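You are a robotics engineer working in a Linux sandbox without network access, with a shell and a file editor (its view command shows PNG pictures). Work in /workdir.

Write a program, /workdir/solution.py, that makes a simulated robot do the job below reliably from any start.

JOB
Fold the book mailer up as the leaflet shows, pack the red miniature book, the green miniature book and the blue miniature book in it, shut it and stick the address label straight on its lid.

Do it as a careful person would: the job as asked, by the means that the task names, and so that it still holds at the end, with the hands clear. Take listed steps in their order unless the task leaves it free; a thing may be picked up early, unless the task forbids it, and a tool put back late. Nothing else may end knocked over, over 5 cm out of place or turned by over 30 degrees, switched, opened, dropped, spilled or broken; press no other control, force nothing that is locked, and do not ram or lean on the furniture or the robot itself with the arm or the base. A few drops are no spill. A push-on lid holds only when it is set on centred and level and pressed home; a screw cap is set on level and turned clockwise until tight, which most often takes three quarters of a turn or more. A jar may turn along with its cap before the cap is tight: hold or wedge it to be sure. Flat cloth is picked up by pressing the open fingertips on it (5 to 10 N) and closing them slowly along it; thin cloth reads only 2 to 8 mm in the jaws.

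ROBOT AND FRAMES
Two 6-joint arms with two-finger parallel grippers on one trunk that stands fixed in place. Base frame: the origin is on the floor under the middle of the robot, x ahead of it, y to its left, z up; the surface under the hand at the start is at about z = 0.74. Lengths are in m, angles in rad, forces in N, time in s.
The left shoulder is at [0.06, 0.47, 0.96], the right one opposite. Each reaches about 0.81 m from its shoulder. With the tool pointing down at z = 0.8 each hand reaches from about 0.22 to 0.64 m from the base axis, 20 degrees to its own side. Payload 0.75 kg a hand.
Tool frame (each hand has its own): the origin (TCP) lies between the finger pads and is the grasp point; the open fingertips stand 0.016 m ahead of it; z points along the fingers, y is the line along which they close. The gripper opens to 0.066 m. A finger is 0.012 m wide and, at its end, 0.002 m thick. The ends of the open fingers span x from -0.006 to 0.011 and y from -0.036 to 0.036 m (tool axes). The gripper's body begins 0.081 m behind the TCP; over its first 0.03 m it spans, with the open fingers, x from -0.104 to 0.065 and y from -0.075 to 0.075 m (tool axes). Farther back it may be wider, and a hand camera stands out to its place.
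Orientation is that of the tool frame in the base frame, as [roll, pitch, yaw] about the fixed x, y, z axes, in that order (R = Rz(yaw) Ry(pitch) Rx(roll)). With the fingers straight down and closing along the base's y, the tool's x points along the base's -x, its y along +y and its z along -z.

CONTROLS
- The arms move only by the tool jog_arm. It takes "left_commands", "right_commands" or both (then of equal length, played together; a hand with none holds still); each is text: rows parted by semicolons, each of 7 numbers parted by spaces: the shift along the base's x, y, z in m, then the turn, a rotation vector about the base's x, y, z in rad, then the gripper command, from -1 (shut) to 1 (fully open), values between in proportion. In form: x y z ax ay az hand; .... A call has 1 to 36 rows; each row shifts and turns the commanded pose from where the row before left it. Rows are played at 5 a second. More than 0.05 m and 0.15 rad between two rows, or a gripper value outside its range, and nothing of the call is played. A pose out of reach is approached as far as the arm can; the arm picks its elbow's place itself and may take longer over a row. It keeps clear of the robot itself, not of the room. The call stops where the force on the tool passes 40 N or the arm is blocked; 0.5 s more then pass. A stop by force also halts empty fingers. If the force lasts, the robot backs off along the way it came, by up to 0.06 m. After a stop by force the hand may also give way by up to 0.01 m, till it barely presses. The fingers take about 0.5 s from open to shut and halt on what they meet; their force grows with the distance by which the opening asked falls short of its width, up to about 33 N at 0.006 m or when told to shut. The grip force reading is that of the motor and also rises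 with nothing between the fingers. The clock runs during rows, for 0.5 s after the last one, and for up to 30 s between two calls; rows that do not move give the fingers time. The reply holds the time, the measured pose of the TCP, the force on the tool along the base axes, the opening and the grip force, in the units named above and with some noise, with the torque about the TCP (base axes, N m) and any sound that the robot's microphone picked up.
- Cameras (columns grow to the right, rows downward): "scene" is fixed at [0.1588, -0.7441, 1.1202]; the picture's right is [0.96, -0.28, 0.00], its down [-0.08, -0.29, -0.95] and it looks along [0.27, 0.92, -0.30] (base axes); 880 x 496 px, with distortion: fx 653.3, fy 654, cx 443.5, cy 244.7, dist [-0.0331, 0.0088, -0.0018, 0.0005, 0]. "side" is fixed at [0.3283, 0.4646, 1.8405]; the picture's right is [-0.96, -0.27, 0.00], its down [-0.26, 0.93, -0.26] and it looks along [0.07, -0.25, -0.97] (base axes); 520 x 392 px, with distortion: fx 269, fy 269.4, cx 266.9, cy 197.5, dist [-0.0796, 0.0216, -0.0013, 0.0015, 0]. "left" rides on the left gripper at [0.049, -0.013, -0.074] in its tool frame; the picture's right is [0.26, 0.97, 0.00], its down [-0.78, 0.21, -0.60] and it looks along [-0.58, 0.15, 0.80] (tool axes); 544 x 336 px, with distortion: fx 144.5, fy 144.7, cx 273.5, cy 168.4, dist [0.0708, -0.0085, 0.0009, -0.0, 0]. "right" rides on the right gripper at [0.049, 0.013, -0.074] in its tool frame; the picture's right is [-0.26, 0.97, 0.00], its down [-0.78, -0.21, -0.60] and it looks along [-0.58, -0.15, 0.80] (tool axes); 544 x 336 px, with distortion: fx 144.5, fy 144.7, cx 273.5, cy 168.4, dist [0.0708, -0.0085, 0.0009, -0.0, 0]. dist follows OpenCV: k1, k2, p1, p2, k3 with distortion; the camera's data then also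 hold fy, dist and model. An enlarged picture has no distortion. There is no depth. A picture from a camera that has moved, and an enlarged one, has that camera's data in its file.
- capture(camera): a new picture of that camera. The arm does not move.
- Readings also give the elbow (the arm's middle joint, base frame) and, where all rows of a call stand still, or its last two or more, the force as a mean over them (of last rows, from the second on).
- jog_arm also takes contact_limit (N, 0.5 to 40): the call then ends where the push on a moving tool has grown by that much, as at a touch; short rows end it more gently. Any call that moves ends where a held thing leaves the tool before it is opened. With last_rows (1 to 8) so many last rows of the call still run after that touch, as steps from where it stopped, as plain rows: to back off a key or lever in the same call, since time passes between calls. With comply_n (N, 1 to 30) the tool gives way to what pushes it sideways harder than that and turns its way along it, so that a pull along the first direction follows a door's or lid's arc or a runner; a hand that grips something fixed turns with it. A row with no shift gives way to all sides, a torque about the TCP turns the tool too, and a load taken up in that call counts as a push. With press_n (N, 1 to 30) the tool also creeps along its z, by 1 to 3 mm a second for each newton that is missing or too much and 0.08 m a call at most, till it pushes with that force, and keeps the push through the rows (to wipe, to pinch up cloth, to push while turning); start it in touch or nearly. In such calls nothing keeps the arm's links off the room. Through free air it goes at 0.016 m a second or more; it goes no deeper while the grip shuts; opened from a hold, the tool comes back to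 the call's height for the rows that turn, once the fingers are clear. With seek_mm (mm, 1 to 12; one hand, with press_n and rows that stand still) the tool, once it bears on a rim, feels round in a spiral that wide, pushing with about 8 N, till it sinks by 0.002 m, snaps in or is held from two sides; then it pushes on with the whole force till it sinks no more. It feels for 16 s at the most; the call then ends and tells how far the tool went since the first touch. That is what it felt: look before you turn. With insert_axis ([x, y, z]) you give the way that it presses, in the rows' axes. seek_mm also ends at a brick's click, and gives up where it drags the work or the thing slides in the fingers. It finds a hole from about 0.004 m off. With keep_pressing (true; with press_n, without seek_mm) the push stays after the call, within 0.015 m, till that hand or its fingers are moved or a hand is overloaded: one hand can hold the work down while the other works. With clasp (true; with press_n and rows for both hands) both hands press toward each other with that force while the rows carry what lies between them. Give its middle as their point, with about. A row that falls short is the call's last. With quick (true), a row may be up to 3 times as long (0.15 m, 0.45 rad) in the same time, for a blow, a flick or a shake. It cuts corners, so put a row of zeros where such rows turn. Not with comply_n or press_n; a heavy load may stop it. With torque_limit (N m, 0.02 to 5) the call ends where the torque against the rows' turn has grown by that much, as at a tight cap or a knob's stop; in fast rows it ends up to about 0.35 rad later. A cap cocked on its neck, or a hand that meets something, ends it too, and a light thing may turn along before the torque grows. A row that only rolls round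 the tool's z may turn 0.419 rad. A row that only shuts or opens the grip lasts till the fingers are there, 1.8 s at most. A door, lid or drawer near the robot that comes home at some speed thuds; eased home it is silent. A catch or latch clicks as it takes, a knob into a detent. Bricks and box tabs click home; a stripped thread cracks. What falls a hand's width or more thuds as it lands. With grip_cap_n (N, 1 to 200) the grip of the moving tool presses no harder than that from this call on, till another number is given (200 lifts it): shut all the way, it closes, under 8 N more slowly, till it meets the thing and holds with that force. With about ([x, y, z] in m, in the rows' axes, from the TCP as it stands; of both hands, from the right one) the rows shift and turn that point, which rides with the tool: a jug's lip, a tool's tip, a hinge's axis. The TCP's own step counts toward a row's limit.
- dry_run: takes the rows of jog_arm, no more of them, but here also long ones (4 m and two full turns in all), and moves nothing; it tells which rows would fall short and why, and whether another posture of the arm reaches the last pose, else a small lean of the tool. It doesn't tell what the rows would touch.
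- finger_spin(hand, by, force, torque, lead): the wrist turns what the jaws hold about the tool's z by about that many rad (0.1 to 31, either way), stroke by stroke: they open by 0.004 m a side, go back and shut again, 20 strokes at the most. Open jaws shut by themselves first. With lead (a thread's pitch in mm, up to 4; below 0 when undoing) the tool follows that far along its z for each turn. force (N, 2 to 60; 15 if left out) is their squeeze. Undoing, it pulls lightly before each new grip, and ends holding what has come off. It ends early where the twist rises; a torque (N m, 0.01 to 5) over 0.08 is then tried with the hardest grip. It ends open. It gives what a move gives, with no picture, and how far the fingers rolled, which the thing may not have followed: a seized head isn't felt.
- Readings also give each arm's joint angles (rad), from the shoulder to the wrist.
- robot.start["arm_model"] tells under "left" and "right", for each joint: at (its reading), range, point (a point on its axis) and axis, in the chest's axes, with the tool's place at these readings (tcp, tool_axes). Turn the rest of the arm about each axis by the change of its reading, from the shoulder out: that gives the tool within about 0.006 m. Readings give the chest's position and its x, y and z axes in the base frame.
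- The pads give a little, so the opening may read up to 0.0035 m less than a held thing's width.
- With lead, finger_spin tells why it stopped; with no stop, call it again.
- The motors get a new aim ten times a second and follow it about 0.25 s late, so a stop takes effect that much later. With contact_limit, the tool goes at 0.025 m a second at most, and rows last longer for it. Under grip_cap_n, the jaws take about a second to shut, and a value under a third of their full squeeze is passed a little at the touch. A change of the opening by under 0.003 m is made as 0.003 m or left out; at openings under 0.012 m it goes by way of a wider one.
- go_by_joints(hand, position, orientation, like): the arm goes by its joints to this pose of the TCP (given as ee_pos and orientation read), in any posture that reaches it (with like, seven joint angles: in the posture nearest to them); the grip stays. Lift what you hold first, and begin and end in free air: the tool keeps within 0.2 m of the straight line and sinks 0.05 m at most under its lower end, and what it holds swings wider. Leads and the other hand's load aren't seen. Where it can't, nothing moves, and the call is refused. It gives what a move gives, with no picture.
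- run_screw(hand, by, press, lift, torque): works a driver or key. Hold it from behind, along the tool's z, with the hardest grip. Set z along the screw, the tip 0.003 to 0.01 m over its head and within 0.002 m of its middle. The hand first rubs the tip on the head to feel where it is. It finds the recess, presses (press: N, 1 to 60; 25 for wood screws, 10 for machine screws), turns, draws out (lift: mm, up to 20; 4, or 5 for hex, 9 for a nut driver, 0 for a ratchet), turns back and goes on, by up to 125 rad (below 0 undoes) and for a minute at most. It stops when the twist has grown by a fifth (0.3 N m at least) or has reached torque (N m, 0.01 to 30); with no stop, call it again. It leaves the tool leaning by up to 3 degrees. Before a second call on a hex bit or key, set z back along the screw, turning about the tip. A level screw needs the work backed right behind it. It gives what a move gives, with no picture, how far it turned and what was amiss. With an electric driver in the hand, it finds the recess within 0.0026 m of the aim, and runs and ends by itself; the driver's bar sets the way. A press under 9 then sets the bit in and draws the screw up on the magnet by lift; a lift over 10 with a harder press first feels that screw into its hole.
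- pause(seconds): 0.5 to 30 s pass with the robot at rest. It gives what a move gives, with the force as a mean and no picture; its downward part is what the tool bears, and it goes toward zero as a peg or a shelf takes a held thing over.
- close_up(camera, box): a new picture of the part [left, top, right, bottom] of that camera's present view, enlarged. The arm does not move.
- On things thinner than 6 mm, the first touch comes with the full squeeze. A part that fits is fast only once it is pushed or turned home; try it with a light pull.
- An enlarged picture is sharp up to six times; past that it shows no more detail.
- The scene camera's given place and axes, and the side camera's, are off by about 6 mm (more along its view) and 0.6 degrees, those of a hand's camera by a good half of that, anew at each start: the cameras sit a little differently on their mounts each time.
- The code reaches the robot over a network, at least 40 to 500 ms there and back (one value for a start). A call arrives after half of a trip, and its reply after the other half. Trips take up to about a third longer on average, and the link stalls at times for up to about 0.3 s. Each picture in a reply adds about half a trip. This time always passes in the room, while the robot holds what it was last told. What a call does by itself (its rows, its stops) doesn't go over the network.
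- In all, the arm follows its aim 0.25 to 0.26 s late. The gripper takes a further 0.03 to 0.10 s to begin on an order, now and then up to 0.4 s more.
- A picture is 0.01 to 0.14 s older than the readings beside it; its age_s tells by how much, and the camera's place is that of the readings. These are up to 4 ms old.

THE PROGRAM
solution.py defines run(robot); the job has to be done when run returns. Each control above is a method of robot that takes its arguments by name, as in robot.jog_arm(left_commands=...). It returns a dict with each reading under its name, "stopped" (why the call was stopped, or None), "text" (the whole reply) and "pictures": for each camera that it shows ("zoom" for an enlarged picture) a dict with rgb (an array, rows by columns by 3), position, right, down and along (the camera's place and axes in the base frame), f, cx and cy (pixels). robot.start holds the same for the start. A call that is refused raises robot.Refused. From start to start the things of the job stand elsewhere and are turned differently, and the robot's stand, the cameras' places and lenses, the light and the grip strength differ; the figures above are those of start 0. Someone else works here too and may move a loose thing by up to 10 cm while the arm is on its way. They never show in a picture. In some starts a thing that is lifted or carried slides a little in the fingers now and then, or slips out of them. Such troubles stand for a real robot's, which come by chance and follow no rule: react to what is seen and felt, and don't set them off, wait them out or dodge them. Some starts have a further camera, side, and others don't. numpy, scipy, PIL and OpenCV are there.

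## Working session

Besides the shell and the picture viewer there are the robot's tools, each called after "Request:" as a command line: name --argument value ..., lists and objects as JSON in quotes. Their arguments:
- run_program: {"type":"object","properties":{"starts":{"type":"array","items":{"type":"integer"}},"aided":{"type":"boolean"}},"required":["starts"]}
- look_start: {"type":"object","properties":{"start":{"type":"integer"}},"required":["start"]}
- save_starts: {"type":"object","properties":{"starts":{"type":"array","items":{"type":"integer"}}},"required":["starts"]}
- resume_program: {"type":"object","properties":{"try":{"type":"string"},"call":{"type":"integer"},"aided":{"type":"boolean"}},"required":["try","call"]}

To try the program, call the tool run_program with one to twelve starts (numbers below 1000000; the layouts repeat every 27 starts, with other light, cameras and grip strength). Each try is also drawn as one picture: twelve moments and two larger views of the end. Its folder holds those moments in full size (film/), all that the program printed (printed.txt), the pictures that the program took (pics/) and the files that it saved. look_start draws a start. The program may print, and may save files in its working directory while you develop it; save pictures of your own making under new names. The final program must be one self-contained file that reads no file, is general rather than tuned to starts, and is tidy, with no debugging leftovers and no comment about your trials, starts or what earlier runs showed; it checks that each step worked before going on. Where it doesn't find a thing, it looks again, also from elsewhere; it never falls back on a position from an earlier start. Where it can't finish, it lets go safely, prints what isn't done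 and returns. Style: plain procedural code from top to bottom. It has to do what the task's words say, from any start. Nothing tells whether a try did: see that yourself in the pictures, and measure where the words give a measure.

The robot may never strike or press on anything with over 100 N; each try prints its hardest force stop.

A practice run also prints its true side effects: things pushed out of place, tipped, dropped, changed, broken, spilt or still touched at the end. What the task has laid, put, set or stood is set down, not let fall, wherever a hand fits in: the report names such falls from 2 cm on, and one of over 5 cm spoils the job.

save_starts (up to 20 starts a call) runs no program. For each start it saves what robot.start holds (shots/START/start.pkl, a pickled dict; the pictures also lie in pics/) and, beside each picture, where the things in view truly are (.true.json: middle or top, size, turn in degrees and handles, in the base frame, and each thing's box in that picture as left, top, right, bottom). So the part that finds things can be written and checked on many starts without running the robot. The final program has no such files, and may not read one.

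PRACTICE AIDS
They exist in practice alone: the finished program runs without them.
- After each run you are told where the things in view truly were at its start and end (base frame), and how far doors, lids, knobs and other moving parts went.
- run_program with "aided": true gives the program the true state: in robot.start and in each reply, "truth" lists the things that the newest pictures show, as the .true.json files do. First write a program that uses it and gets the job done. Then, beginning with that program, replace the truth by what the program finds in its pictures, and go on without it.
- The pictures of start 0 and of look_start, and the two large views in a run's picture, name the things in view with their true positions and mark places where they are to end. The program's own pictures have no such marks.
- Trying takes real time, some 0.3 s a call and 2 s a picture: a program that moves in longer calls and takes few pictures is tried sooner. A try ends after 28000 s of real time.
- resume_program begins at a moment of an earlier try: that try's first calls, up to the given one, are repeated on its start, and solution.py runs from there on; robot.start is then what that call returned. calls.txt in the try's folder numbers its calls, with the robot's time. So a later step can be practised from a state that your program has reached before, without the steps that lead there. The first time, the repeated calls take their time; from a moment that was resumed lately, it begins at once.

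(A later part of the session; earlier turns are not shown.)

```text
truly, parts that move: book mailer right outer wall turns from 90 (shut) to 0 (open) degrees: -0 at the start, -0.7 to 90.5 on the way, 89.6 at the end; book mailer back wall turns from 90 (shut) to 0 (open) degrees: -0 at the start, -0 to 92.5 on the way, 91.2 at the end; book mailer right back ear turns from 90 (shut) to 0 (open) degrees: 0 at the start, -59.6 to 172 on the way, 89.8 at the end; book mailer front wall turns from 90 (shut) to 0 (open) degrees: 0 at the start, 0 to 160.3 on the way, 89.2 at the end; book mailer right front ear turns from 90 (shut) to 0 (open) degrees: -0 at the start, -75.2 to 172 on the way, 89.5 at the end; book mailer right wall top turns from 90 (shut) to 0 (open) degrees: -0 at the start, -0.4 to 98.9 on the way, 91.2 at the end; book mailer left inner wall turns from 90 (shut) to 0 (open) degrees: -0 at the start, -0 to 112.1 on the way, 94.8 at the end; book mailer left wall top turns from 90 (shut) to 0 (open) degrees: -0 at the start, -0 to 98.7 on the way, 84.5 at the end
DONE

start 164: the program ran to its end; ended at 1197 s after 680 calls; force stops 0; side effects: none; picture: runs/126_start164/film.png
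truly, at the start (base frame, m): book mailer middle [0.378, 0.107, 0.741], turned -117.0 degrees; miniature book middle [0.508, 0.493, 0.76], turned -131.0 degrees; book mailer inside top [0.382, 0.105, 0.743], turned -117.0 degrees; miniature book middle [0.594, 0.427, 0.76], turned -128.0 degrees; miniature book middle [0.679, 0.361, 0.76], turned -125.0 degrees; address label middle [0.358, -0.295, 0.815], turned -88.0 degrees; book mailer right outer wall middle [0.316, -0.013, 0.741], turned to -0.0 degrees (shut 90.0, open 0.0); book mailer right wall top middle [0.3, -0.044, 0.741], turned to -0.0 degrees (shut 90.0, open 0.0); book mailer right inner wall middle [0.285, -0.074, 0.741], turned to -0.0 degrees (shut 90.0, open 0.0); book mailer right front ear middle [0.25, 0.036, 0.741], turned to -0.0 degrees (shut 90.0, open 0.0); book mailer right back ear middle [0.395, -0.039, 0.741], turned to 0.0 degrees (shut 90.0, open 0.0); book mailer left inner wall middle [0.472, 0.288, 0.741], turned to -0.0 degrees (shut 90.0, open 0.0); book mailer left front ear middle [0.362, 0.253, 0.741], turned to -0.0 degrees (shut 90.0, open 0.0); book mailer front wall middle [0.305, 0.145, 0.741], turned to 0.0 degrees (shut 90.0, open 0.0); book mailer left wall top middle [0.456, 0.258, 0.741], turned to -0.0 degrees (shut 90.0, open 0.0); book mailer back wall middle [0.452, 0.069, 0.741], turned to -0.0 degrees (shut 90.0, open 0.0)
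truly, at the end (base frame, m): book mailer middle [0.368, 0.114, 0.741], turned -90.0 degrees; miniature book middle [0.371, 0.055, 0.751], turned 89.0 degrees; book mailer inside top [0.372, 0.114, 0.743], turned -90.0 degrees; miniature book middle [0.375, 0.171, 0.751], turned -87.0 degrees; miniature book middle [0.371, 0.109, 0.751], turned -91.0 degrees; address label middle [0.367, 0.106, 0.804], turned -90.0 degrees; book mailer right wall top middle [0.369, 0.014, 0.804], turned to 94.0 degrees (shut 90.0, open 0.0); book mailer left wall top middle [0.367, 0.214, 0.805], turned to 88.7 degrees (shut 90.0, open 0.0); book mailer right outer wall middle [0.369, 0.011, 0.773], turned to 89.6 degrees (shut 90.0, open 0.0); book mailer right lid wing middle [0.37, 0.022, 0.779], turned to 89.1 degrees (shut 90.0, open 0.0); book mailer right front ear middle [0.339, 0.014, 0.772], turned to 89.7 degrees (shut 90.0, open 0.0); book mailer right inner wall middle [0.369, 0.018, 0.773], turned to 85.3 degrees (shut 90.0, open 0.0); book mailer left outer wall middle [0.367, 0.218, 0.773], turned to 89.6 degrees (shut 90.0, open 0.0); book mailer left lid wing middle [0.369, 0.206, 0.779], turned to 89.1 degrees (shut 90.0, open 0.0); book mailer left front ear middle [0.338, 0.214, 0.772], turned to 89.6 degrees (shut 90.0, open 0.0); book mailer left inner wall middle [0.367, 0.21, 0.774], turned to 90.6 degrees (shut 90.0, open 0.0)
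truly, parts that move: book mailer right outer wall turns from 90 (shut) to 0 (open) degrees: -0 at the start, -0 to 90.4 on the way, 89.6 at the end; book mailer right wall top turns from 90 (shut) to 0 (open) degrees: -0 at the start, -0 to 99 on the way, 94 at the end; book mailer right inner wall turns from 90 (shut) to 0 (open) degrees: -0 at the start, -0.2 to 113.5 on the way, 85.3 at the end; book mailer right front ear turns from 90 (shut) to 0 (open) degrees: -0 at the start, -75 to 172 on the way, 89.7 at the end; book mailer right back ear turns from 90 (shut) to 0 (open) degrees: 0 at the start, -55.3 to 172 on the way, 89.9 at the end; book mailer left inner wall turns from 90 (shut) to 0 (open) degrees: -0 at the start, -0 to 110.8 on the way, 90.6 at the end; book mailer left front ear turns from 90 (shut) to 0 (open) degrees: -0 at the start, -75 to 172 on the way, 89.6 at the end; book mailer front wall turns from 90 (shut) to 0 (open) degrees: 0 at the start, 0 to 160.2 on the way, 89.2 at the end
DONE

start 165: the program ran to its end; ended at 1199 s after 668 calls; force stops 0; side effects: none; picture: runs/126_start165/film.png
truly, at the start (base frame, m): book mailer middle [0.316, 0.017, 0.741], turned -103.0 degrees; miniature book middle [0.381, 0.541, 0.76], turned -170.0 degrees; book mailer inside top [0.32, 0.016, 0.743], turned -103.0 degrees; miniature book middle [0.406, 0.436, 0.76], turned -167.0 degrees; miniature book middle [0.43, 0.331, 0.76], turned -164.0 degrees; address label middle [0.35, -0.328, 0.815], turned -105.0 degrees; book mailer front wall middle [0.236, 0.035, 0.741], turned to 0.0 degrees (shut 90.0, open 0.0); book mailer back wall middle [0.398, -0.001, 0.741], turned to -0.0 degrees (shut 90.0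, open 0.0); book mailer right front ear middle [0.21, -0.084, 0.741], turned to -0.0 degrees (shut 90.0, open 0.0); book mailer left front ear middle [0.264, 0.155, 0.741], turned to -0.0 degrees (shut 90.0, open 0.0); book mailer right outer wall middle [0.287, -0.114, 0.741], turned to -0.0 degrees (shut 90.0, open 0.0); book mailer left outer wall middle [0.346, 0.149, 0.741], turned to -0.0 degrees (shut 90.0, open 0.0); book mailer right back ear middle [0.369, -0.12, 0.741], turned to 0.0 degrees (shut 90.0, open 0.0); book mailer left back ear middle [0.423, 0.119, 0.741], turned to 0.0 degrees (shut 90.0, open 0.0); book mailer right wall top middle [0.279, -0.148, 0.741], turned to -0.0 degrees (shut 90.0, open 0.0); book mailer left wall top middle [0.353, 0.183, 0.741], turned to -0.0 degrees (shut 90.0, open 0.0)
truly, at the end (base frame, m): book mailer middle [0.403, 0.072, 0.741], turned -90.0 degrees; miniature book middle [0.408, 0.016, 0.751], turned 91.0 degrees; book mailer inside top [0.407, 0.072, 0.743], turned -90.0 degrees; miniature book middle [0.402, 0.126, 0.751], turned 91.0 degrees; miniature book middle [0.406, 0.072, 0.751], turned -89.0 degrees; address label middle [0.399, 0.065, 0.804], turned -89.0 degrees; book mailer right wall top middle [0.404, -0.028, 0.804], turned to 94.5 degrees (shut 90.0, open 0.0); book mailer left wall top middle [0.403, 0.172, 0.804], turned to 92.2 degrees (shut 90.0, open 0.0); book mailer right outer wall middle [0.404, -0.032, 0.773], turned to 89.6 degrees (shut 90.0, open 0.0); book mailer right lid wing middle [0.405, -0.021, 0.779], turned to 89.1 degrees (shut 90.0, open 0.0); book mailer right front ear middle [0.375, -0.028, 0.772], turned to 89.5 degrees (shut 90.0, open 0.0); book mailer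 left outer wall middle [0.403, 0.175, 0.773], turned to 89.6 degrees (shut 90.0, open 0.0); book mailer right inner wall middle [0.404, -0.025, 0.773], turned to 84.8 degrees (shut 90.0, open 0.0); book mailer left lid wing middle [0.405, 0.164, 0.779], turned to 89.1 degrees (shut 90.0, open 0.0); book mailer left front ear middle [0.374, 0.172, 0.772], turned to 89.5 degrees (shut 90.0, open 0.0); book mailer left inner wall middle [0.403, 0.168, 0.774], turned to 87.1 degrees (shut 90.0, open 0.0)
truly, parts that move: book mailer front wall turns from 90 (shut) to 0 (open) degrees: 0 at the start, 0 to 160.8 on the way, 89.2 at the end; book mailer back wall turns from 90 (shut) to 0 (open) degrees: -0 at the start, -0 to 92.6 on the way, 91.2 at the end; book mailer right front ear turns from 90 (shut) to 0 (open) degrees: -0 at the start, -76.7 to 172 on the way, 89.5 at the end; book mailer left front ear turns from 90 (shut) to 0 (open) degrees: -0 at the start, -76.7 to 172 on the way, 89.5 at the end; book mailer right outer wall turns from 90 (shut) to 0 (open) degrees: -0 at the start, -0.2 to 90.5 on the way, 89.6 at the end; book mailer left outer wall turns from 90 (shut) to 0 (open) degrees: -0 at the start, -0 to 90.7 on the way, 89.6 at the end; book mailer right back ear turns from 90 (shut) to 0 (open) degrees: 0 at the start, -69 to 172 on the way, 89.7 at the end; book mailer left back ear turns from 90 (shut) to 0 (open) degrees: 0 at the start, -55 to 172 on the way, 89.5 at the end
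DONE

start 166: the program ran to its end; ended at 901 s after 446 calls; force stops 0; side effects: none; picture: runs/126_start166/film.png
truly, at the start (base frame, m): book mailer middle [0.381, -0.025, 0.741], turned -89.0 degrees; miniature book middle [0.544, 0.475, 0.76], turned -153.0 degrees; book mailer inside top [0.385, -0.025, 0.743], turned -89.0 degrees; miniature book middle [0.597, 0.381, 0.76], turned -150.0 degrees; miniature book middle [0.651, 0.287, 0.76], turned -147.0 degrees; address label middle [0.383, -0.333, 0.815], turned -123.0 degrees; book mailer front wall middle [0.298, -0.027, 0.741], turned to 0.0 degrees (shut 90.0, open 0.0); book mailer right front ear middle [0.302, -0.149, 0.741], turned to -0.0 degrees (shut 90.0, open 0.0); book mailer right outer wall middle [0.384, -0.16, 0.741], turned to -0.0 degrees (shut 90.0, open 0.0); book mailer back wall middle [0.464, -0.024, 0.741], turned to -0.0 degrees (shut 90.0, open 0.0); book mailer right wall top middle [0.384, -0.195, 0.741], turned to -0.0 degrees (shut 90.0, open 0.0); book mailer right back ear middle [0.465, -0.146, 0.741], turned to 0.0 degrees (shut 90.0, open 0.0); book mailer left front ear middle [0.297, 0.096, 0.741], turned to -0.0 degrees (shut 90.0, open 0.0); book mailer left outer wall middle [0.379, 0.11, 0.741], turned to -0.0 degrees (shut 90.0, open 0.0); book mailer left inner wall middle [0.378, 0.179, 0.741], turned to -0.0 degrees (shut 90.0, open 0.0); book mailer right inner wall middle [0.385, -0.229, 0.741], turned to -0.0 degrees (shut 90.0, open 0.0)
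truly, at the end (base frame, m): book mailer middle [0.348, -0.01, 0.741], turned -88.0 degrees; miniature book middle [0.544, 0.475, 0.76], turned -153.0 degrees; book mailer inside top [0.352, -0.01, 0.743], turned -88.0 degrees; miniature book middle [0.597, 0.381, 0.76], turned -150.0 degrees; miniature book middle [0.651, 0.287, 0.76], turned -147.0 degrees; address label middle [0.383, -0.333, 0.815], turned -123.0 degrees; book mailer left lid wing middle [0.406, 0.107, 0.854], turned to -11.1 degrees (shut 90.0, open 0.0); book mailer right lid wing middle [0.418, -0.121, 0.853], turned to -17.5 degrees (shut 90.0, open 0.0); book mailer left wall top middle [0.342, 0.135, 0.792], turned to 39.8 degrees (shut 90.0, open 0.0); book mailer left inner wall middle [0.344, 0.107, 0.806], turned to 71.7 degrees (shut 90.0, open 0.0); book mailer left outer wall middle [0.343, 0.115, 0.765], turned to 48.5 degrees (shut 90.0, open 0.0); book mailer left front ear middle [0.314, 0.089, 0.773], turned to 90.9 degrees (shut 90.0, open 0.0); book mailer right front ear middle [0.286, -0.13, 0.771], turned to -39.0 degrees (shut 90.0, open 0.0); book mailer right inner wall middle [0.357, -0.213, 0.743], turned to -0.0 degrees (shut 90.0, open 0.0); book mailer right wall top middle [0.355, -0.179, 0.742], turned to 0.1 degrees (shut 90.0, open 0.0); book mailer left back ear middle [0.373, 0.092, 0.772], turned to 88.9 degrees (shut 90.0, open 0.0)
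truly, parts that move: book mailer front wall turns from 90 (shut) to 0 (open) degrees: 0 at the start, 0 to 160.6 on the way, 87.3 at the end; book mailer right front ear turns from 90 (shut) to 0 (open) degrees: -0 at the start, -76.2 to -0 on the way, -39 at the end; book mailer right outer wall turns from 90 (shut) to 0 (open) degrees: -0 at the start, -0.1 to 3.2 on the way, 0.8 at the end; book mailer back wall turns from 90 (shut) to 0 (open) degrees: -0 at the start, -0 to 92.9 on the way, 89.3 at the end; book mailer right wall top turns from 90 (shut) to 0 (open) degrees: -0 at the start, -0 to 0.2 on the way, 0.1 at the end; book mailer right back ear turns from 90 (shut) to 0 (open) degrees: 0 at the start, -70.8 to 0 on the way, -35.2 at the end; book mailer left front ear turns from 90 (shut) to 0 (open) degrees: -0 at the start, -76.2 to 172 on the way, 90.9 at the end; book mailer left outer wall turns from 90 (shut) to 0 (open) degrees: -0 at the start, -0 to 90.5 on the way, 48.5 at the end
not done: could not roll the left wall in

start 167: the program ran to its end; ended at 840 s after 454 calls; force stops 1, the hardest at 40 N; side effects: none; picture: runs/126_start167/film.png
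truly, at the start (base frame, m): book mailer middle [0.307, 0.048, 0.741], turned -121.0 degrees; miniature book middle [0.54, 0.433, 0.76], turned 91.0 degrees; book mailer inside top [0.311, 0.046, 0.743], turned -121.0 degrees; miniature book middle [0.432, 0.426, 0.76], turned 94.0 degrees; miniature book middle [0.324, 0.42, 0.76], turned 97.0 degrees; address label middle [0.324, -0.312, 0.815], turned -63.0 degrees; book mailer back wall middle [0.379, 0.006, 0.741], turned to -0.0 degrees (shut 90.0, open 0.0); book board middle [0.432, 0.426, 0.746], turned 94.0 degrees; book mailer lid middle [0.449, -0.036, 0.741], turned to -0.0 degrees (shut 90.0, open 0.0); book mailer right back ear middle [0.315, -0.099, 0.741], turned to 0.0 degrees (shut 90.0, open 0.0); book mailer left back ear middle [0.44, 0.112, 0.741], turned to 0.0 degrees (shut 90.0, open 0.0); book mailer front wall middle [0.236, 0.09, 0.741], turned to 0.0 degrees (shut 90.0, open 0.0); book mailer right outer wall middle [0.238, -0.068, 0.741], turned to -0.0 degrees (shut 90.0, open 0.0); book mailer left outer wall middle [0.376, 0.164, 0.741], turned to -0.0 degrees (shut 90.0, open 0.0); book mailer right lid wing middle [0.39, -0.135, 0.741], turned to 0.0 degrees (shut 90.0, open 0.0); book mailer left lid wing middle [0.507, 0.063, 0.741], turned to 0.0 degrees (shut 90.0, open 0.0)
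truly, at the end (base frame, m): book mailer middle [0.411, 0.055, 0.741], turned -77.0 degrees; miniature book middle [0.54, 0.433, 0.76], turned 91.0 degrees; book mailer inside top [0.415, 0.056, 0.743], turned -77.0 degrees; miniature book middle [0.432, 0.426, 0.76], turned 94.0 degrees; miniature book middle [0.324, 0.42, 0.76], turned 97.0 degrees; address label middle [0.324, -0.312, 0.815], turned -63.0 degrees; book mailer left lid wing middle [0.448, 0.181, 0.853], turned to -15.3 degrees (shut 90.0, open 0.0); book mailer right lid wing middle [0.495, -0.043, 0.854], turned to -0.8 degrees (shut 90.0, open 0.0); book mailer left inner wall middle [0.384, 0.172, 0.806], turned to 72.0 degrees (shut 90.0, open 0.0); book mailer left wall top middle [0.378, 0.199, 0.79], turned to 38.2 degrees (shut 90.0, open 0.0); book mailer left outer wall middle [0.383, 0.177, 0.764], turned to 45.9 degrees (shut 90.0, open 0.0); book mailer left front ear middle [0.359, 0.147, 0.773], turned to 86.1 degrees (shut 90.0, open 0.0); book mailer right front ear middle [0.373, -0.075, 0.771], turned to -38.2 degrees (shut 90.0, open 0.0); book mailer right inner wall middle [0.458, -0.143, 0.743], turned to 0.3 degrees (shut 90.0, open 0.0); book mailer left back ear middle [0.417, 0.159, 0.772], turned to 89.6 degrees (shut 90.0, open 0.0); book mailer right wall top middle [0.45, -0.11, 0.742], turned to -0.4 degrees (shut 90.0, open 0.0)
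truly, parts that move: book mailer back wall turns from 90 (shut) to 0 (open) degrees: -0 at the start, -0 to 92.6 on the way, 89.5 at the end; book mailer lid turns from 90 (shut) to 0 (open) degrees: -0 at the start, -20.7 to 2.6 on the way, -7 at the end; book mailer right back ear turns from 90 (shut) to 0 (open) degrees: 0 at the start, -56.1 to 0.1 on the way, -40 at the end; book mailer left back ear turns from 90 (shut) to 0 (open) degrees: 0 at the start, -73.9 to 172 on the way, 89.6 at the end; book mailer front wall turns from 90 (shut) to 0 (open) degrees: 0 at the start, 0 to 160.1 on the way, 87.3 at the end; book mailer right outer wall turns from 90 (shut) to 0 (open) degrees: -0 at the start, -0 to 6.4 on the way, 0.8 at the end; book mailer left outer wall turns from 90 (shut) to 0 (open) degrees: -0 at the start, -0 to 90.5 on the way, 45.9 at the end; book mailer right lid wing turns from 90 (shut) to 0 (open) degrees: 0 at the start, -0.9 to 0.1 on the way, -0.8 at the end
not done: could not roll the left wall in

start 168: the program ran to its end; ended at 1133 s after 665 calls; force stops 0; side effects: none; picture: runs/126_start168/film.png
truly, at the start (base frame, m): book mailer middle [0.322, 0.104, 0.741], turned -83.0 degrees; miniature book middle [0.261, 0.534, 0.76], turned -87.0 degrees; book mailer inside top [0.326, 0.105, 0.743], turned -83.0 degrees; miniature book middle [0.368, 0.546, 0.76], turned -84.0 degrees; miniature book middle [0.476, 0.558, 0.76], turned -81.0 degrees; address label middle [0.261, -0.261, 0.815], turned -61.0 degrees; book mailer front wall middle [0.24, 0.094, 0.741], turned to 0.0 degrees (shut 90.0, open 0.0); book mailer right front ear middle [0.257, -0.028, 0.741], turned to -0.0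 degrees (shut 90.0, open 0.0); book mailer right outer wall middle [0.339, -0.03, 0.741], turned to -0.0 degrees (shut 90.0, open 0.0); book mailer back wall middle [0.405, 0.114, 0.741], turned to -0.0 degrees (shut 90.0, open 0.0); book mailer right wall top middle [0.344, -0.064, 0.741], turned to -0.0 degrees (shut 90.0, open 0.0); book mailer right back ear middle [0.419, -0.007, 0.741], turned to 0.0 degrees (shut 90.0, open 0.0); book mailer left front ear middle [0.226, 0.215, 0.741], turned to -0.0 degrees (shut 90.0, open 0.0); book mailer right inner wall middle [0.348, -0.098, 0.741], turned to -0.0 degrees (shut 90.0, open 0.0); book mailer left outer wall middle [0.305, 0.238, 0.741], turned to -0.0 degrees (shut 90.0, open 0.0); book mailer left inner wall middle [0.297, 0.306, 0.741], turned to -0.0 degrees (shut 90.0, open 0.0)
truly, at the end (base frame, m): book mailer middle [0.391, 0.053, 0.741], turned -84.0 degrees; miniature book middle [0.4, -0.005, 0.751], turned 96.0 degrees; book mailer inside top [0.395, 0.053, 0.743], turned -84.0 degrees; miniature book middle [0.392, 0.107, 0.751], turned 95.0 degrees; miniature book middle [0.393, 0.053, 0.751], turned 95.0 degrees; address label middle [0.386, 0.046, 0.804], turned -84.0 degrees; book mailer right wall top middle [0.402, -0.047, 0.804], turned to 94.2 degrees (shut 90.0, open 0.0); book mailer left wall top middle [0.38, 0.152, 0.805], turned to 87.1 degrees (shut 90.0, open 0.0); book mailer right outer wall middle [0.403, -0.05, 0.773], turned to 89.6 degrees (shut 90.0, open 0.0); book mailer left outer wall middle [0.379, 0.156, 0.773], turned to 89.6 degrees (shut 90.0, open 0.0); book mailer right lid wing middle [0.403, -0.039, 0.779], turned to 89.1 degrees (shut 90.0, open 0.0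); book mailer right front ear middle [0.373, -0.05, 0.772], turned to 89.4 degrees (shut 90.0, open 0.0); book mailer left front ear middle [0.351, 0.149, 0.772], turned to 89.5 degrees (shut 90.0, open 0.0); book mailer left lid wing middle [0.382, 0.144, 0.779], turned to 91.6 degrees (shut 90.0, open 0.0); book mailer right inner wall middle [0.402, -0.043, 0.773], turned to 85.1 degrees (shut 90.0, open 0.0); book mailer left inner wall middle [0.38, 0.149, 0.774], turned to 92.2 degrees (shut 90.0, open 0.0)
truly, parts that move: book mailer front wall turns from 90 (shut) to 0 (open) degrees: 0 at the start, 0 to 157.7 on the way, 89.2 at the end; book mailer right front ear turns from 90 (shut) to 0 (open) degrees: -0 at the start, -65.5 to 172 on the way, 89.4 at the end; book mailer right outer wall turns from 90 (shut) to 0 (open) degrees: -0 at the start, -0.7 to 90.4 on the way, 89.6 at the end; book mailer back wall turns from 90 (shut) to 0 (open) degrees: -0 at the start, -0 to 92.6 on the way, 91.2 at the end; book mailer right wall top turns from 90 (shut) to 0 (open) degrees: -0 at the start, -0.4 to 99.1 on the way, 94.2 at the end; book mailer right back ear turns from 90 (shut) to 0 (open) degrees: 0 at the start, -65.6 to 172 on the way, 89.5 at the end; book mailer left front ear turns from 90 (shut) to 0 (open) degrees: -0 at the start, -65.5 to 172 on the way, 89.5 at the end; book mailer right inner wall turns from 90 (shut) to 0 (open) degrees: -0 at the start, -0 to 110.8 on the way, 85.1 at the end
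DONE

start 169: the program ran to its end; ended at 1099 s after 661 calls; force stops 0; side effects: none; picture: runs/126_start169/film.png
truly, at the start (base frame, m): book mailer middle [0.335, 0.048, 0.741], turned -74.0 degrees; miniature book middle [0.496, 0.317, 0.76], turned -25.0 degrees; book mailer inside top [0.339, 0.05, 0.743], turned -74.0 degrees; miniature book middle [0.536, 0.417, 0.76], turned -22.0 degrees; miniature book middle [0.576, 0.517, 0.76], turned -19.0 degrees; address label middle [0.381, -0.276, 0.815], turned -99.0 degrees; book mailer right outer wall middle [0.373, -0.081, 0.741], turned to -0.0 degrees (shut 90.0, open 0.0); book mailer front wall middle [0.256, 0.025, 0.741], turned to 0.0 degrees (shut 90.0, open 0.0); book mailer back wall middle [0.415, 0.072, 0.741], turned to -0.0 degrees (shut 90.0, open 0.0); book mailer right front ear middle [0.291, -0.092, 0.741], turned to -0.0 degrees (shut 90.0, open 0.0); book mailer right back ear middle [0.448, -0.047, 0.741], turned to 0.0 degrees (shut 90.0, open 0.0); book mailer right wall top middle [0.383, -0.115, 0.741], turned to -0.0 degrees (shut 90.0, open 0.0); book mailer right inner wall middle [0.392, -0.147, 0.741], turned to -0.0 degrees (shut 90.0, open 0.0); book mailer lid middle [0.493, 0.094, 0.741], turned to -0.0 degrees (shut 90.0, open 0.0); book mailer right lid wing middle [0.525, -0.016, 0.741], turned to 0.0 degrees (shut 90.0, open 0.0); book mailer left outer wall middle [0.298, 0.178, 0.741], turned to -0.0 degrees (shut 90.0, open 0.0)
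truly, at the end (base frame, m): book mailer middle [0.363, 0.101, 0.741], turned -88.0 degrees; miniature book middle [0.365, 0.043, 0.751], turned 93.0 degrees; book mailer inside top [0.367, 0.101, 0.743], turned -88.0 degrees; miniature book middle [0.366, 0.153, 0.751], turned 91.0 degrees; miniature book middle [0.365, 0.098, 0.751], turned 91.0 degrees; address label middle [0.359, 0.093, 0.804], turned -88.0 degrees; book mailer right wall top middle [0.367, 0.001, 0.804], turned to 90.4 degrees (shut 90.0, open 0.0); book mailer left wall top middle [0.36, 0.201, 0.805], turned to 86.8 degrees (shut 90.0, open 0.0); book mailer right outer wall middle [0.367, -0.003, 0.773], turned to 89.6 degrees (shut 90.0, open 0.0); book mailer right front ear middle [0.337, 0.0, 0.772], turned to 89.4 degrees (shut 90.0, open 0.0); book mailer right lid wing middle [0.368, 0.008, 0.779], turned to 89.1 degrees (shut 90.0, open 0.0); book mailer right inner wall middle [0.366, 0.004, 0.774], turned to 88.9 degrees (shut 90.0, open 0.0); book mailer left outer wall middle [0.36, 0.204, 0.773], turned to 89.6 degrees (shut 90.0, open 0.0); book mailer left lid wing middle [0.362, 0.193, 0.779], turned to 89.1 degrees (shut 90.0, open 0.0); book mailer left front ear middle [0.331, 0.2, 0.772], turned to 89.5 degrees (shut 90.0, open 0.0); book mailer left inner wall middle [0.36, 0.197, 0.774], turned to 92.5 degrees (shut 90.0, open 0.0)
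truly, parts that move: book mailer right outer wall turns from 90 (shut) to 0 (open) degrees: -0 at the start, -0.2 to 90.4 on the way, 89.6 at the end; book mailer front wall turns from 90 (shut) to 0 (open) degrees: 0 at the start, 0 to 160.5 on the way, 89.2 at the end; book mailer back wall turns from 90 (shut) to 0 (open) degrees: -0 at the start, -0 to 92.6 on the way, 91.2 at the end; book mailer right front ear turns from 90 (shut) to 0 (open) degrees: -0 at the start, -76 to 165.4 on the way, 89.4 at the end; book mailer right back ear turns from 90 (shut) to 0 (open) degrees: 0 at the start, -49.4 to 172 on the way, 89.5 at the end; book mailer right wall top turns from 90 (shut) to 0 (open) degrees: -0 at the start, -0.4 to 99.1 on the way, 90.4 at the end; book mailer right inner wall turns from 90 (shut) to 0 (open) degrees: -0 at the start, -0 to 110.9 on the way, 88.9 at the end; book mailer lid turns from 90 (shut) to 0 (open) degrees: -0 at the start, -20 to 91.5 on the way, 91.5 at the end
DONE

start 170: the program ran to its end; ended at 1160 s after 645 calls; force stops 0; side effects: none; picture: runs/126_start170/film.png
truly, at the start (base frame, m): book mailer middle [0.326, 0.057, 0.741], turned -127.0 degrees; miniature book middle [0.624, 0.412, 0.76], turned 79.0 degrees; book mailer inside top [0.329, 0.054, 0.743], turned -127.0 degrees; miniature book middle [0.517, 0.427, 0.76], turned 82.0 degrees; miniature book middle [0.41, 0.442, 0.76], turned 85.0 degrees; address label middle [0.32, -0.327, 0.815], turned -110.0 degrees; book mailer right outer wall middle [0.245, -0.052, 0.741], turned to -0.0 degrees (shut 90.0, open 0.0); book mailer right back ear middle [0.318, -0.09, 0.741], turned to 0.0 degrees (shut 90.0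, open 0.0); book mailer right wall top middle [0.224, -0.08, 0.741], turned to -0.0 degrees (shut 90.0, open 0.0); book mailer right front ear middle [0.187, 0.007, 0.741], turned to -0.0 degrees (shut 90.0, open 0.0); book mailer back wall middle [0.393, 0.007, 0.741], turned to -0.0 degrees (shut 90.0, open 0.0); book mailer right inner wall middle [0.204, -0.107, 0.741], turned to -0.0 degrees (shut 90.0, open 0.0); book mailer front wall middle [0.259, 0.106, 0.741], turned to 0.0 degrees (shut 90.0, open 0.0); book mailer right lid wing middle [0.389, -0.134, 0.741], turned to 0.0 degrees (shut 90.0, open 0.0); book mailer left front ear middle [0.334, 0.204, 0.741], turned to -0.0 degrees (shut 90.0, open 0.0); book mailer lid middle [0.458, -0.042, 0.741], turned to -0.0 degrees (shut 90.0, open 0.0)
truly, at the end (base frame, m): book mailer middle [0.42, 0.064, 0.741], turned -92.0 degrees; miniature book middle [0.421, 0.006, 0.751], turned 90.0 degrees; book mailer inside top [0.424, 0.063, 0.743], turned -92.0 degrees; miniature book middle [0.429, 0.117, 0.751], turned -94.0 degrees; miniature book middle [0.421, 0.062, 0.751], turned -93.0 degrees; address label middle [0.417, 0.056, 0.804], turned -94.0 degrees; book mailer right wall top middle [0.417, -0.037, 0.805], turned to 87.1 degrees (shut 90.0, open 0.0); book mailer left wall top middle [0.423, 0.164, 0.804], turned to 93.8 degrees (shut 90.0, open 0.0); book mailer right outer wall middle [0.417, -0.04, 0.773], turned to 89.6 degrees (shut 90.0, open 0.0); book mailer right front ear middle [0.388, -0.036, 0.772], turned to 89.4 degrees (shut 90.0, open 0.0); book mailer right lid wing middle [0.419, -0.029, 0.779], turned to 89.8 degrees (shut 90.0, open 0.0); book mailer right inner wall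 middle [0.418, -0.033, 0.774], turned to 92.3 degrees (shut 90.0, open 0.0); book mailer left outer wall middle [0.423, 0.167, 0.773], turned to 89.6 degrees (shut 90.0, open 0.0); book mailer left lid wing middle [0.424, 0.156, 0.779], turned to 89.0 degrees (shut 90.0, open 0.0); book mailer left front ear middle [0.394, 0.164, 0.772], turned to 89.5 degrees (shut 90.0, open 0.0); book mailer left inner wall middle [0.423, 0.16, 0.773], turned to 85.6 degrees (shut 90.0, open 0.0)
truly, parts that move: book mailer right outer wall turns from 90 (shut) to 0 (open) degrees: -0 at the start, -0.6 to 90.4 on the way, 89.6 at the end; book mailer right back ear turns from 90 (shut) to 0 (open) degrees: 0 at the start, -61.1 to 172 on the way, 89.6 at the end; book mailer right wall top turns from 90 (shut) to 0 (open) degrees: -0 at the start, -0.3 to 98.9 on the way, 87.1 at the end; book mailer right front ear turns from 90 (shut) to 0 (open) degrees: -0 at the start, -73.6 to 172 on the way, 89.4 at the end; book mailer back wall turns from 90 (shut) to 0 (open) degrees: -0 at the start, -0 to 92.6 on the way, 91.2 at the end; book mailer right inner wall turns from 90 (shut) to 0 (open) degrees: -0 at the start, -0 to 109.9 on the way, 92.3 at the end; book mailer front wall turns from 90 (shut) to 0 (open) degrees: 0 at the start, 0 to 159.8 on the way, 89.2 at the end; book mailer right lid wing turns from 90 (shut) to 0 (open) degrees: 0 at the start, -15.3 to 172 on the way, 89.8 at the end
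DONE

start 171: the program ran to its end; ended at 1255 s after 674 calls; force stops 0; side effects: none; picture: runs/126_start171/film.png
truly, at the start (base frame, m): book mailer middle [0.35, 0.075, 0.741], turned -123.0 degrees; miniature book middle [0.506, 0.328, 0.76], turned -40.0 degrees; book mailer inside top [0.353, 0.073, 0.743], turned -123.0 degrees; miniature book middle [0.571, 0.415, 0.76], turned -37.0 degrees; miniature book middle [0.636, 0.501, 0.76], turned -34.0 degrees; address label middle [0.396, -0.253, 0.815], turned -104.0 degrees; book mailer right outer wall middle [0.278, -0.039, 0.741], turned to -0.0 degrees (shut 90.0, open 0.0); book mailer right front ear middle [0.215, 0.016, 0.741], turned to -0.0 degrees (shut 90.0, open 0.0); book mailer right wall top middle [0.259, -0.068, 0.741], turned to -0.0 degrees (shut 90.0, open 0.0); book mailer right back ear middle [0.353, -0.072, 0.741], turned to 0.0 degrees (shut 90.0, open 0.0); book mailer front wall middle [0.28, 0.12, 0.741], turned to 0.0 degrees (shut 90.0, open 0.0); book mailer right inner wall middle [0.241, -0.097, 0.741], turned to -0.0 degrees (shut 90.0, open 0.0); book mailer back wall middle [0.42, 0.031, 0.741], turned to -0.0 degrees (shut 90.0, open 0.0); book mailer right lid wing middle [0.427, -0.11, 0.741], turned to 0.0 degrees (shut 90.0, open 0.0); book mailer lid middle [0.489, -0.013, 0.741], turned to -0.0 degrees (shut 90.0, open 0.0); book mailer left inner wall middle [0.46, 0.247, 0.741], turned to -0.0 degrees (shut 90.0, open 0.0)
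truly, at the end (base frame, m): book mailer middle [0.369, 0.096, 0.741], turned -93.0 degrees; miniature book middle [0.371, 0.039, 0.751], turned 88.0 degrees; book mailer inside top [0.373, 0.096, 0.743], turned -93.0 degrees; miniature book middle [0.373, 0.153, 0.751], turned 88.0 degrees; miniature book middle [0.369, 0.096, 0.751], turned -91.0 degrees; address label middle [0.364, 0.091, 0.804], turned -93.0 degrees; book mailer right wall top middle [0.365, -0.004, 0.805], turned to 89.4 degrees (shut 90.0, open 0.0); book mailer left wall top middle [0.374, 0.197, 0.805], turned to 83.1 degrees (shut 90.0, open 0.0); book mailer right outer wall middle [0.365, -0.007, 0.773], turned to 89.6 degrees (shut 90.0, open 0.0); book mailer right front ear middle [0.336, -0.002, 0.772], turned to 89.4 degrees (shut 90.0, open 0.0); book mailer right lid wing middle [0.367, 0.004, 0.779], turned to 89.2 degrees (shut 90.0, open 0.0); book mailer right inner wall middle [0.365, 0.0, 0.774], turned to 90.0 degrees (shut 90.0, open 0.0); book mailer left outer wall middle [0.374, 0.2, 0.773], turned to 89.6 degrees (shut 90.0, open 0.0); book mailer left lid wing middle [0.375, 0.189, 0.779], turned to 89.1 degrees (shut 90.0, open 0.0); book mailer left front ear middle [0.345, 0.198, 0.772], turned to 89.5 degrees (shut 90.0, open 0.0); book mailer left inner wall middle [0.374, 0.193, 0.775], turned to 96.2 degrees (shut 90.0, open 0.0)
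truly, parts that move: book mailer right outer wall turns from 90 (shut) to 0 (open) degrees: -0 at the start, -0.6 to 90.5 on the way, 89.6 at the end; book mailer right front ear turns from 90 (shut) to 0 (open) degrees: -0 at the start, -74.9 to 172 on the way, 89.4 at the end; book mailer right wall top turns from 90 (shut) to 0 (open) degrees: -0 at the start, -0.4 to 98.9 on the way, 89.4 at the end; book mailer right back ear turns from 90 (shut) to 0 (open) degrees: 0 at the start, -58.8 to 172 on the way, 89.5 at the end; book mailer front wall turns from 90 (shut) to 0 (open) degrees: 0 at the start, 0 to 160.2 on the way, 89.2 at the end; book mailer right inner wall turns from 90 (shut) to 0 (open) degrees: -0 at the start, -0 to 112.6 on the way, 90 at the end; book mailer back wall turns from 90 (shut) to 0 (open) degrees: -0 at the start, -0 to 127.1 on the way, 91.2 at the end; book mailer right lid wing turns from 90 (shut) to 0 (open) degrees: 0 at the start, -15.5 to 172 on the way, 89.2 at the end
DONE

start 172: the program ran to its end; ended at 1125 s after 634 calls; force stops 0; side effects: none; picture: runs/126_start172/film.png
truly, at the start (base frame, m): book mailer middle [0.326, 0.067, 0.741], turned -85.0 degrees; miniature book middle [0.419, 0.426, 0.76], turned -118.0 degrees; book mailer inside top [0.33, 0.067, 0.743], turned -85.0 degrees; miniature book middle [0.517, 0.38, 0.76], turned -115.0 degrees; miniature book middle [0.615, 0.335, 0.76], turned -112.0 degrees; address label middle [0.27, -0.302, 0.815], turned -80.0 degrees; book mailer front wall middle [0.244, 0.06, 0.741], turned to 0.0 degrees (shut 90.0, open 0.0); book mailer right front ear middle [0.255, -0.062, 0.741], turned to -0.0 degrees (shut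 90.0, open 0.0); book mailer right outer wall middle [0.337, -0.068, 0.741], turned to -0.0 degrees (shut 90.0, open 0.0); book mailer right wall top middle [0.34, -0.103, 0.741], turned to -0.0 degrees (shut 90.0, open 0.0); book mailer back wall middle [0.409, 0.073, 0.741], turned to -0.0 degrees (shut 90.0, open 0.0); book mailer right back ear middle [0.418, -0.049, 0.741], turned to 0.0 degrees (shut 90.0, open 0.0); book mailer right inner wall middle [0.343, -0.137, 0.741], turned to -0.0 degrees (shut 90.0, open 0.0); book mailer left front ear middle [0.235, 0.182, 0.741], turned to -0.0 degrees (shut 90.0, open 0.0); book board middle [0.517, 0.38, 0.746], turned -115.0 degrees; book mailer left outer wall middle [0.315, 0.201, 0.741], turned to -0.0 degrees (shut 90.0, open 0.0)
truly, at the end (base frame, m): book mailer middle [0.361, 0.103, 0.741], turned -91.0 degrees; book mailer inside top [0.365, 0.103, 0.743], turned -91.0 degrees; miniature book middle [0.367, 0.157, 0.751], turned 90.0 degrees; miniature book middle [0.365, 0.102, 0.751], turned -88.0 degrees; address label middle [0.356, 0.097, 0.804], turned -92.0 degrees; book mailer right wall top middle [0.359, 0.003, 0.805], turned to 87.8 degrees (shut 90.0, open 0.0); book mailer left wall top middle [0.363, 0.203, 0.804], turned to 94.4 degrees (shut 90.0, open 0.0); book mailer right outer wall middle [0.359, 0.0, 0.773], turned to 89.6 degrees (shut 90.0, open 0.0); book mailer right lid wing middle [0.361, 0.011, 0.779], turned to 89.1 degrees (shut 90.0, open 0.0); book mailer right front ear middle [0.33, 0.004, 0.772], turned to 89.7 degrees (shut 90.0, open 0.0); book mailer left outer wall middle [0.363, 0.207, 0.773], turned to 89.6 degrees (shut 90.0, open 0.0); book mailer right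 inner wall middle [0.359, 0.007, 0.774], turned to 91.6 degrees (shut 90.0, open 0.0); book mailer left lid wing middle [0.364, 0.196, 0.779], turned to 89.0 degrees (shut 90.0, open 0.0); book mailer left front ear middle [0.333, 0.204, 0.772], turned to 89.5 degrees (shut 90.0, open 0.0); book mailer left inner wall middle [0.363, 0.2, 0.773], turned to 84.9 degrees (shut 90.0, open 0.0); book mailer right back ear middle [0.388, 0.003, 0.771], turned to 89.9 degrees (shut 90.0, open 0.0)
truly, parts that move: book mailer front wall turns from 90 (shut) to 0 (open) degrees: 0 at the start, 0 to 160.7 on the way, 89.2 at the end; book mailer right front ear turns from 90 (shut) to 0 (open) degrees: -0 at the start, -76.6 to 172 on the way, 89.7 at the end; book mailer right outer wall turns from 90 (shut) to 0 (open) degrees: -0 at the start, -0.1 to 90.5 on the way, 89.6 at the end; book mailer right wall top turns from 90 (shut) to 0 (open) degrees: -0 at the start, -0 to 98.8 on the way, 87.8 at the end; book mailer back wall turns from 90 (shut) to 0 (open) degrees: -0 at the start, -0 to 92.7 on the way, 91.2 at the end; book mailer right back ear turns from 90 (shut) to 0 (open) degrees: 0 at the start, -72.5 to 172 on the way, 89.9 at the end; book mailer right inner wall turns from 90 (shut) to 0 (open) degrees: -0 at the start, -0 to 111.3 on the way, 91.6 at the end; book mailer left front ear turns from 90 (shut) to 0 (open) degrees: -0 at the start, -76.6 to 172 on the way, 89.5 at the end
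DONE
```

```bash
cd /workdir; ls; ls runs | tail -20; cp old/solution_run114.py solution.py; wc -l solution.py
```

```text
build.py
dev
exp
geo.py
last.sh
lib.py
mock.py
mont.py
old
pics
runs
shots
solution.py
start0
tidy.py
tmp
123_start152
124_start152
125_start136
125_start152
125_start154
125_start156
125_start158
125_start63
126_start152
126_start162
126_start163
126_start164
126_start165
126_start166
126_start167
126_start168
126_start169
126_start170
126_start171
126_start172
2535 solution.py
```

```bash
cd /workdir; cat runs/126_start166/out.txt | cut -c1-260 | head -150
```

```text
[263, 215, 219, 249, 211, 223, 153, 173, 177, 204, 215, 214, 227, 217] [0.4 0.8 0.7 0.4 0.8 1.  0.7 1.1 0.5 0.9 0.4 0.6 0.7 1. ]
>> raise the back wall [32, 58s] 383,-26,-89 
   plan back_stances right 15 None
    ~ 39 raise_back/lift_wing/c m[-1,1,0] n113 s0.99 
    ~ 44 raise_back/lift_wing m[0,1,0] n105 s0.99 
    ~ 50 raise_back/lift_wing m[-1,0,0] n98 s0.99 RW9
    ~ 60 raise_back/c m[0,0,0] n170 s0.95 
    ~ 69 raise_back m[1,-1,0] n407 s0.87 B34 tilt0
>> raise the front wall [69, 130s] 383,-25,-89 B34 RW11
   plan front_stances left 20 [410. -20. -90.]
    ~ 76 aise_front/bring/slide/c m[0,0,0] n52 s0.76 
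    ~ 82 raise_front/bring m[-1,2,0] n194 s0.93 tilt0
   plan front_stances left 20 None
    ~ 89 raise_front/c m[1,1,0] n221 s0.78 tilt0
    ~ 97 raise_front m[0,5,-2] n141 s0.74 
    ~ 118 raise_front m[-2,4,0] n206 s0.80 F93 LFE-40 RFE-40
    ~ 127 aise_front/crease_back/c m[-1,-1,0] n110 s0.61 B31
    ~ 148 raise_front/crease_back m[3,-9,-2] n498 s0.72 B82 F82 RW-13 LBE-41 RBE-39
>> bend the left wing back [148, 282s] 412,-19,-94 B82 F82 LBE-41 LFE-40 L-4 RBE-39 RFE-39 RW-13
   plan bend_stances left 19 [360.  -0. -90.]
    ~ 154 ing/carry/steady_front/c m[1,0,0] n271 s0.77 
    ~ 160 bend_wing/bring m[2,0,0] n203 s0.74 tilt1
   plan bend_stances left 19 None
    ~ 166 bend_wing/c m[-1,0,0] n88 s0.80 
    ~ 171 bend_wing m[1,1,0] n212 s0.75 B85
>> fold the left back ear in [171, 337s] 361,-1,-90 B85 F88 LBE-42 LFE-40 LW-17 L-4 RBE-40 RFE-39 RW-13
   plan ear_stances left 27 [400.  -0. -90.]
    ~ 175 fold_ear/bring m[1,-1,0] n235 s0.77 tilt1
   plan ear_stances left 28 None
    ~ 181 fold_ear/pinch_flap/c m[-1,0,0] n64 s0.73 
    ~ 187 fold_ear m[-2,-1,0] n208 s0.73 LBE88 B95
>> fold the left front ear in [187, 368s] 398,2,-90 B95 F90 LBE88 LFE-38 LW-17 L-5 RBE-39 RFE-39 RW-13
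   plan ear_stances left 27 None
    ~ 193 fold_ear/pinch_flap/c m[2,1,0] n87 s0.94 
    ~ 199 fold_ear m[1,4,-2] n189 s0.68 LFE97 B93
>> raise the left wall [199, 397s] 402,-1,-92 B93 F88 LBE88 LFE97 LW-17 L-4 RBE-39 RFE-39 RW-13
   plan raise_stances left 31 None
    ~ 202 raise_flap/c m[0,1,0] n180 s0.93 
    ~ 210 raise_flap m[3,2,0] n159 s0.64 LO42 LT26 LI-0 LW-14
>> roll the left wall in [210, 424s] 405,-4,-92 B91 F88 LBE88 LFE98 LO42 LT26 LW-14 RBE-38 RFE-39 RW-13
   plan roll_stances left 21 None
    ~ 213 roll_flap/c m[0,0,0] n87 s0.71 
   squeezed 9.0
   stroke 8
   stroke 12
   stroke 16
   stroke 16
   top pressed 103.84260588218554 [104.6 -22.6  64. ]
    ~ 251 roll_flap m[-5,-4,1] n341 s0.68 B89 LO69 LT50 LI45
>> roll the left wall in #2 [251, 505s] 401,2,-91 B89 F88 LBE90 LFE90 LI45 LO69 LT50 LW-14 RBE-37 RFE-38 RW-13
   plan roll_stances left 18 [360. -20. -90.]
    ~ 255 ing/carry/steady_front/c m[0,0,0] n141 s0.63 
    ~ 262 roll_flap/bring m[3,0,0] n153 s0.56 tilt1
   plan roll_stances left 18 None
    ~ 265 roll_flap/c m[0,1,0] n90 s0.69 
   squeezed 9.0
   stroke 8
   stroke 12
   stroke 16
   stroke 16
   top pressed 103.96716824085841 [104.1 -24.2  64.5]
    ~ 303 roll_flap m[-4,-5,1] n297 s0.63 B89 LO62 LT90 LI90
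>> roll the left wall in #3 [303, 608s] 356,-19,-89 B89 F88 LBE90 LFE90 LI90 LO62 LT90 LW-14 RBE-36 RFE-37 RW-13
   plan roll_stances left 20 None
    ~ 307 roll_flap/steady_front/c m[-1,0,0] n143 s0.61 
    ~ 312 roll_flap/c m[1,0,0] n85 s0.46 
   squeezed 9.0
   stroke 8
   stroke 12
   stroke 16
   stroke 16
   top pressed 103.8921550974484 [105.2 -22.6  64.3]
    ~ 350 roll_flap m[-4,-2,1] n299 s0.60 B89 LO51 LT89 LI90
>> roll the left wall in #4 [350, 704s] 355,-16,-89 B89 F89 LBE90 LFE90 LI90 LO51 LT89 LW-14 RBE-35 RFE-36 RW-12
   plan roll_stances left 21 None
    ~ 356 roll_flap/steady_front/c m[-1,-1,0] n142 s0.60 
    ~ 361 roll_flap/c m[1,-1,0] n83 s0.49 
   squeezed 9.0
   stroke 8
   stroke 12
   stroke 16
   stroke 16
   top pressed 104.03557410466819 [104.9 -23.1  64.1]
    ~ 399 roll_flap m[-4,-1,1] n293 s0.62 B89 LO50 LT89 LI90
>> roll the left wall in #5 [399, 803s] 352,-13,-88 B89 F89 LBE90 LFE90 LI90 LO50 LT89 LW-14 RBE-34 RFE-36 RW-12
   plan roll_stances left 21 None
    ~ 403 roll_flap/steady_front/c m[-1,0,0] n136 s0.54 
    ~ 408 roll_flap/c m[1,0,0] n90 s0.51 
   squeezed 9.0
   stroke 8
   stroke 12
   stroke 16
   stroke 16
   top pressed 102.82185216752295 [102.7 -22.9  64.2]
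    ~ 446 roll_flap m[-2,-2,0] n273 s0.58 B88 LO49 LT89 LI90
not done: could not roll the left wall in 350,-10,-88 B88 F89 LBE90 LFE90 LI90 LO49 LT89 LW-14 RBE-34 RFE-36 RW-12
cpu 57
```

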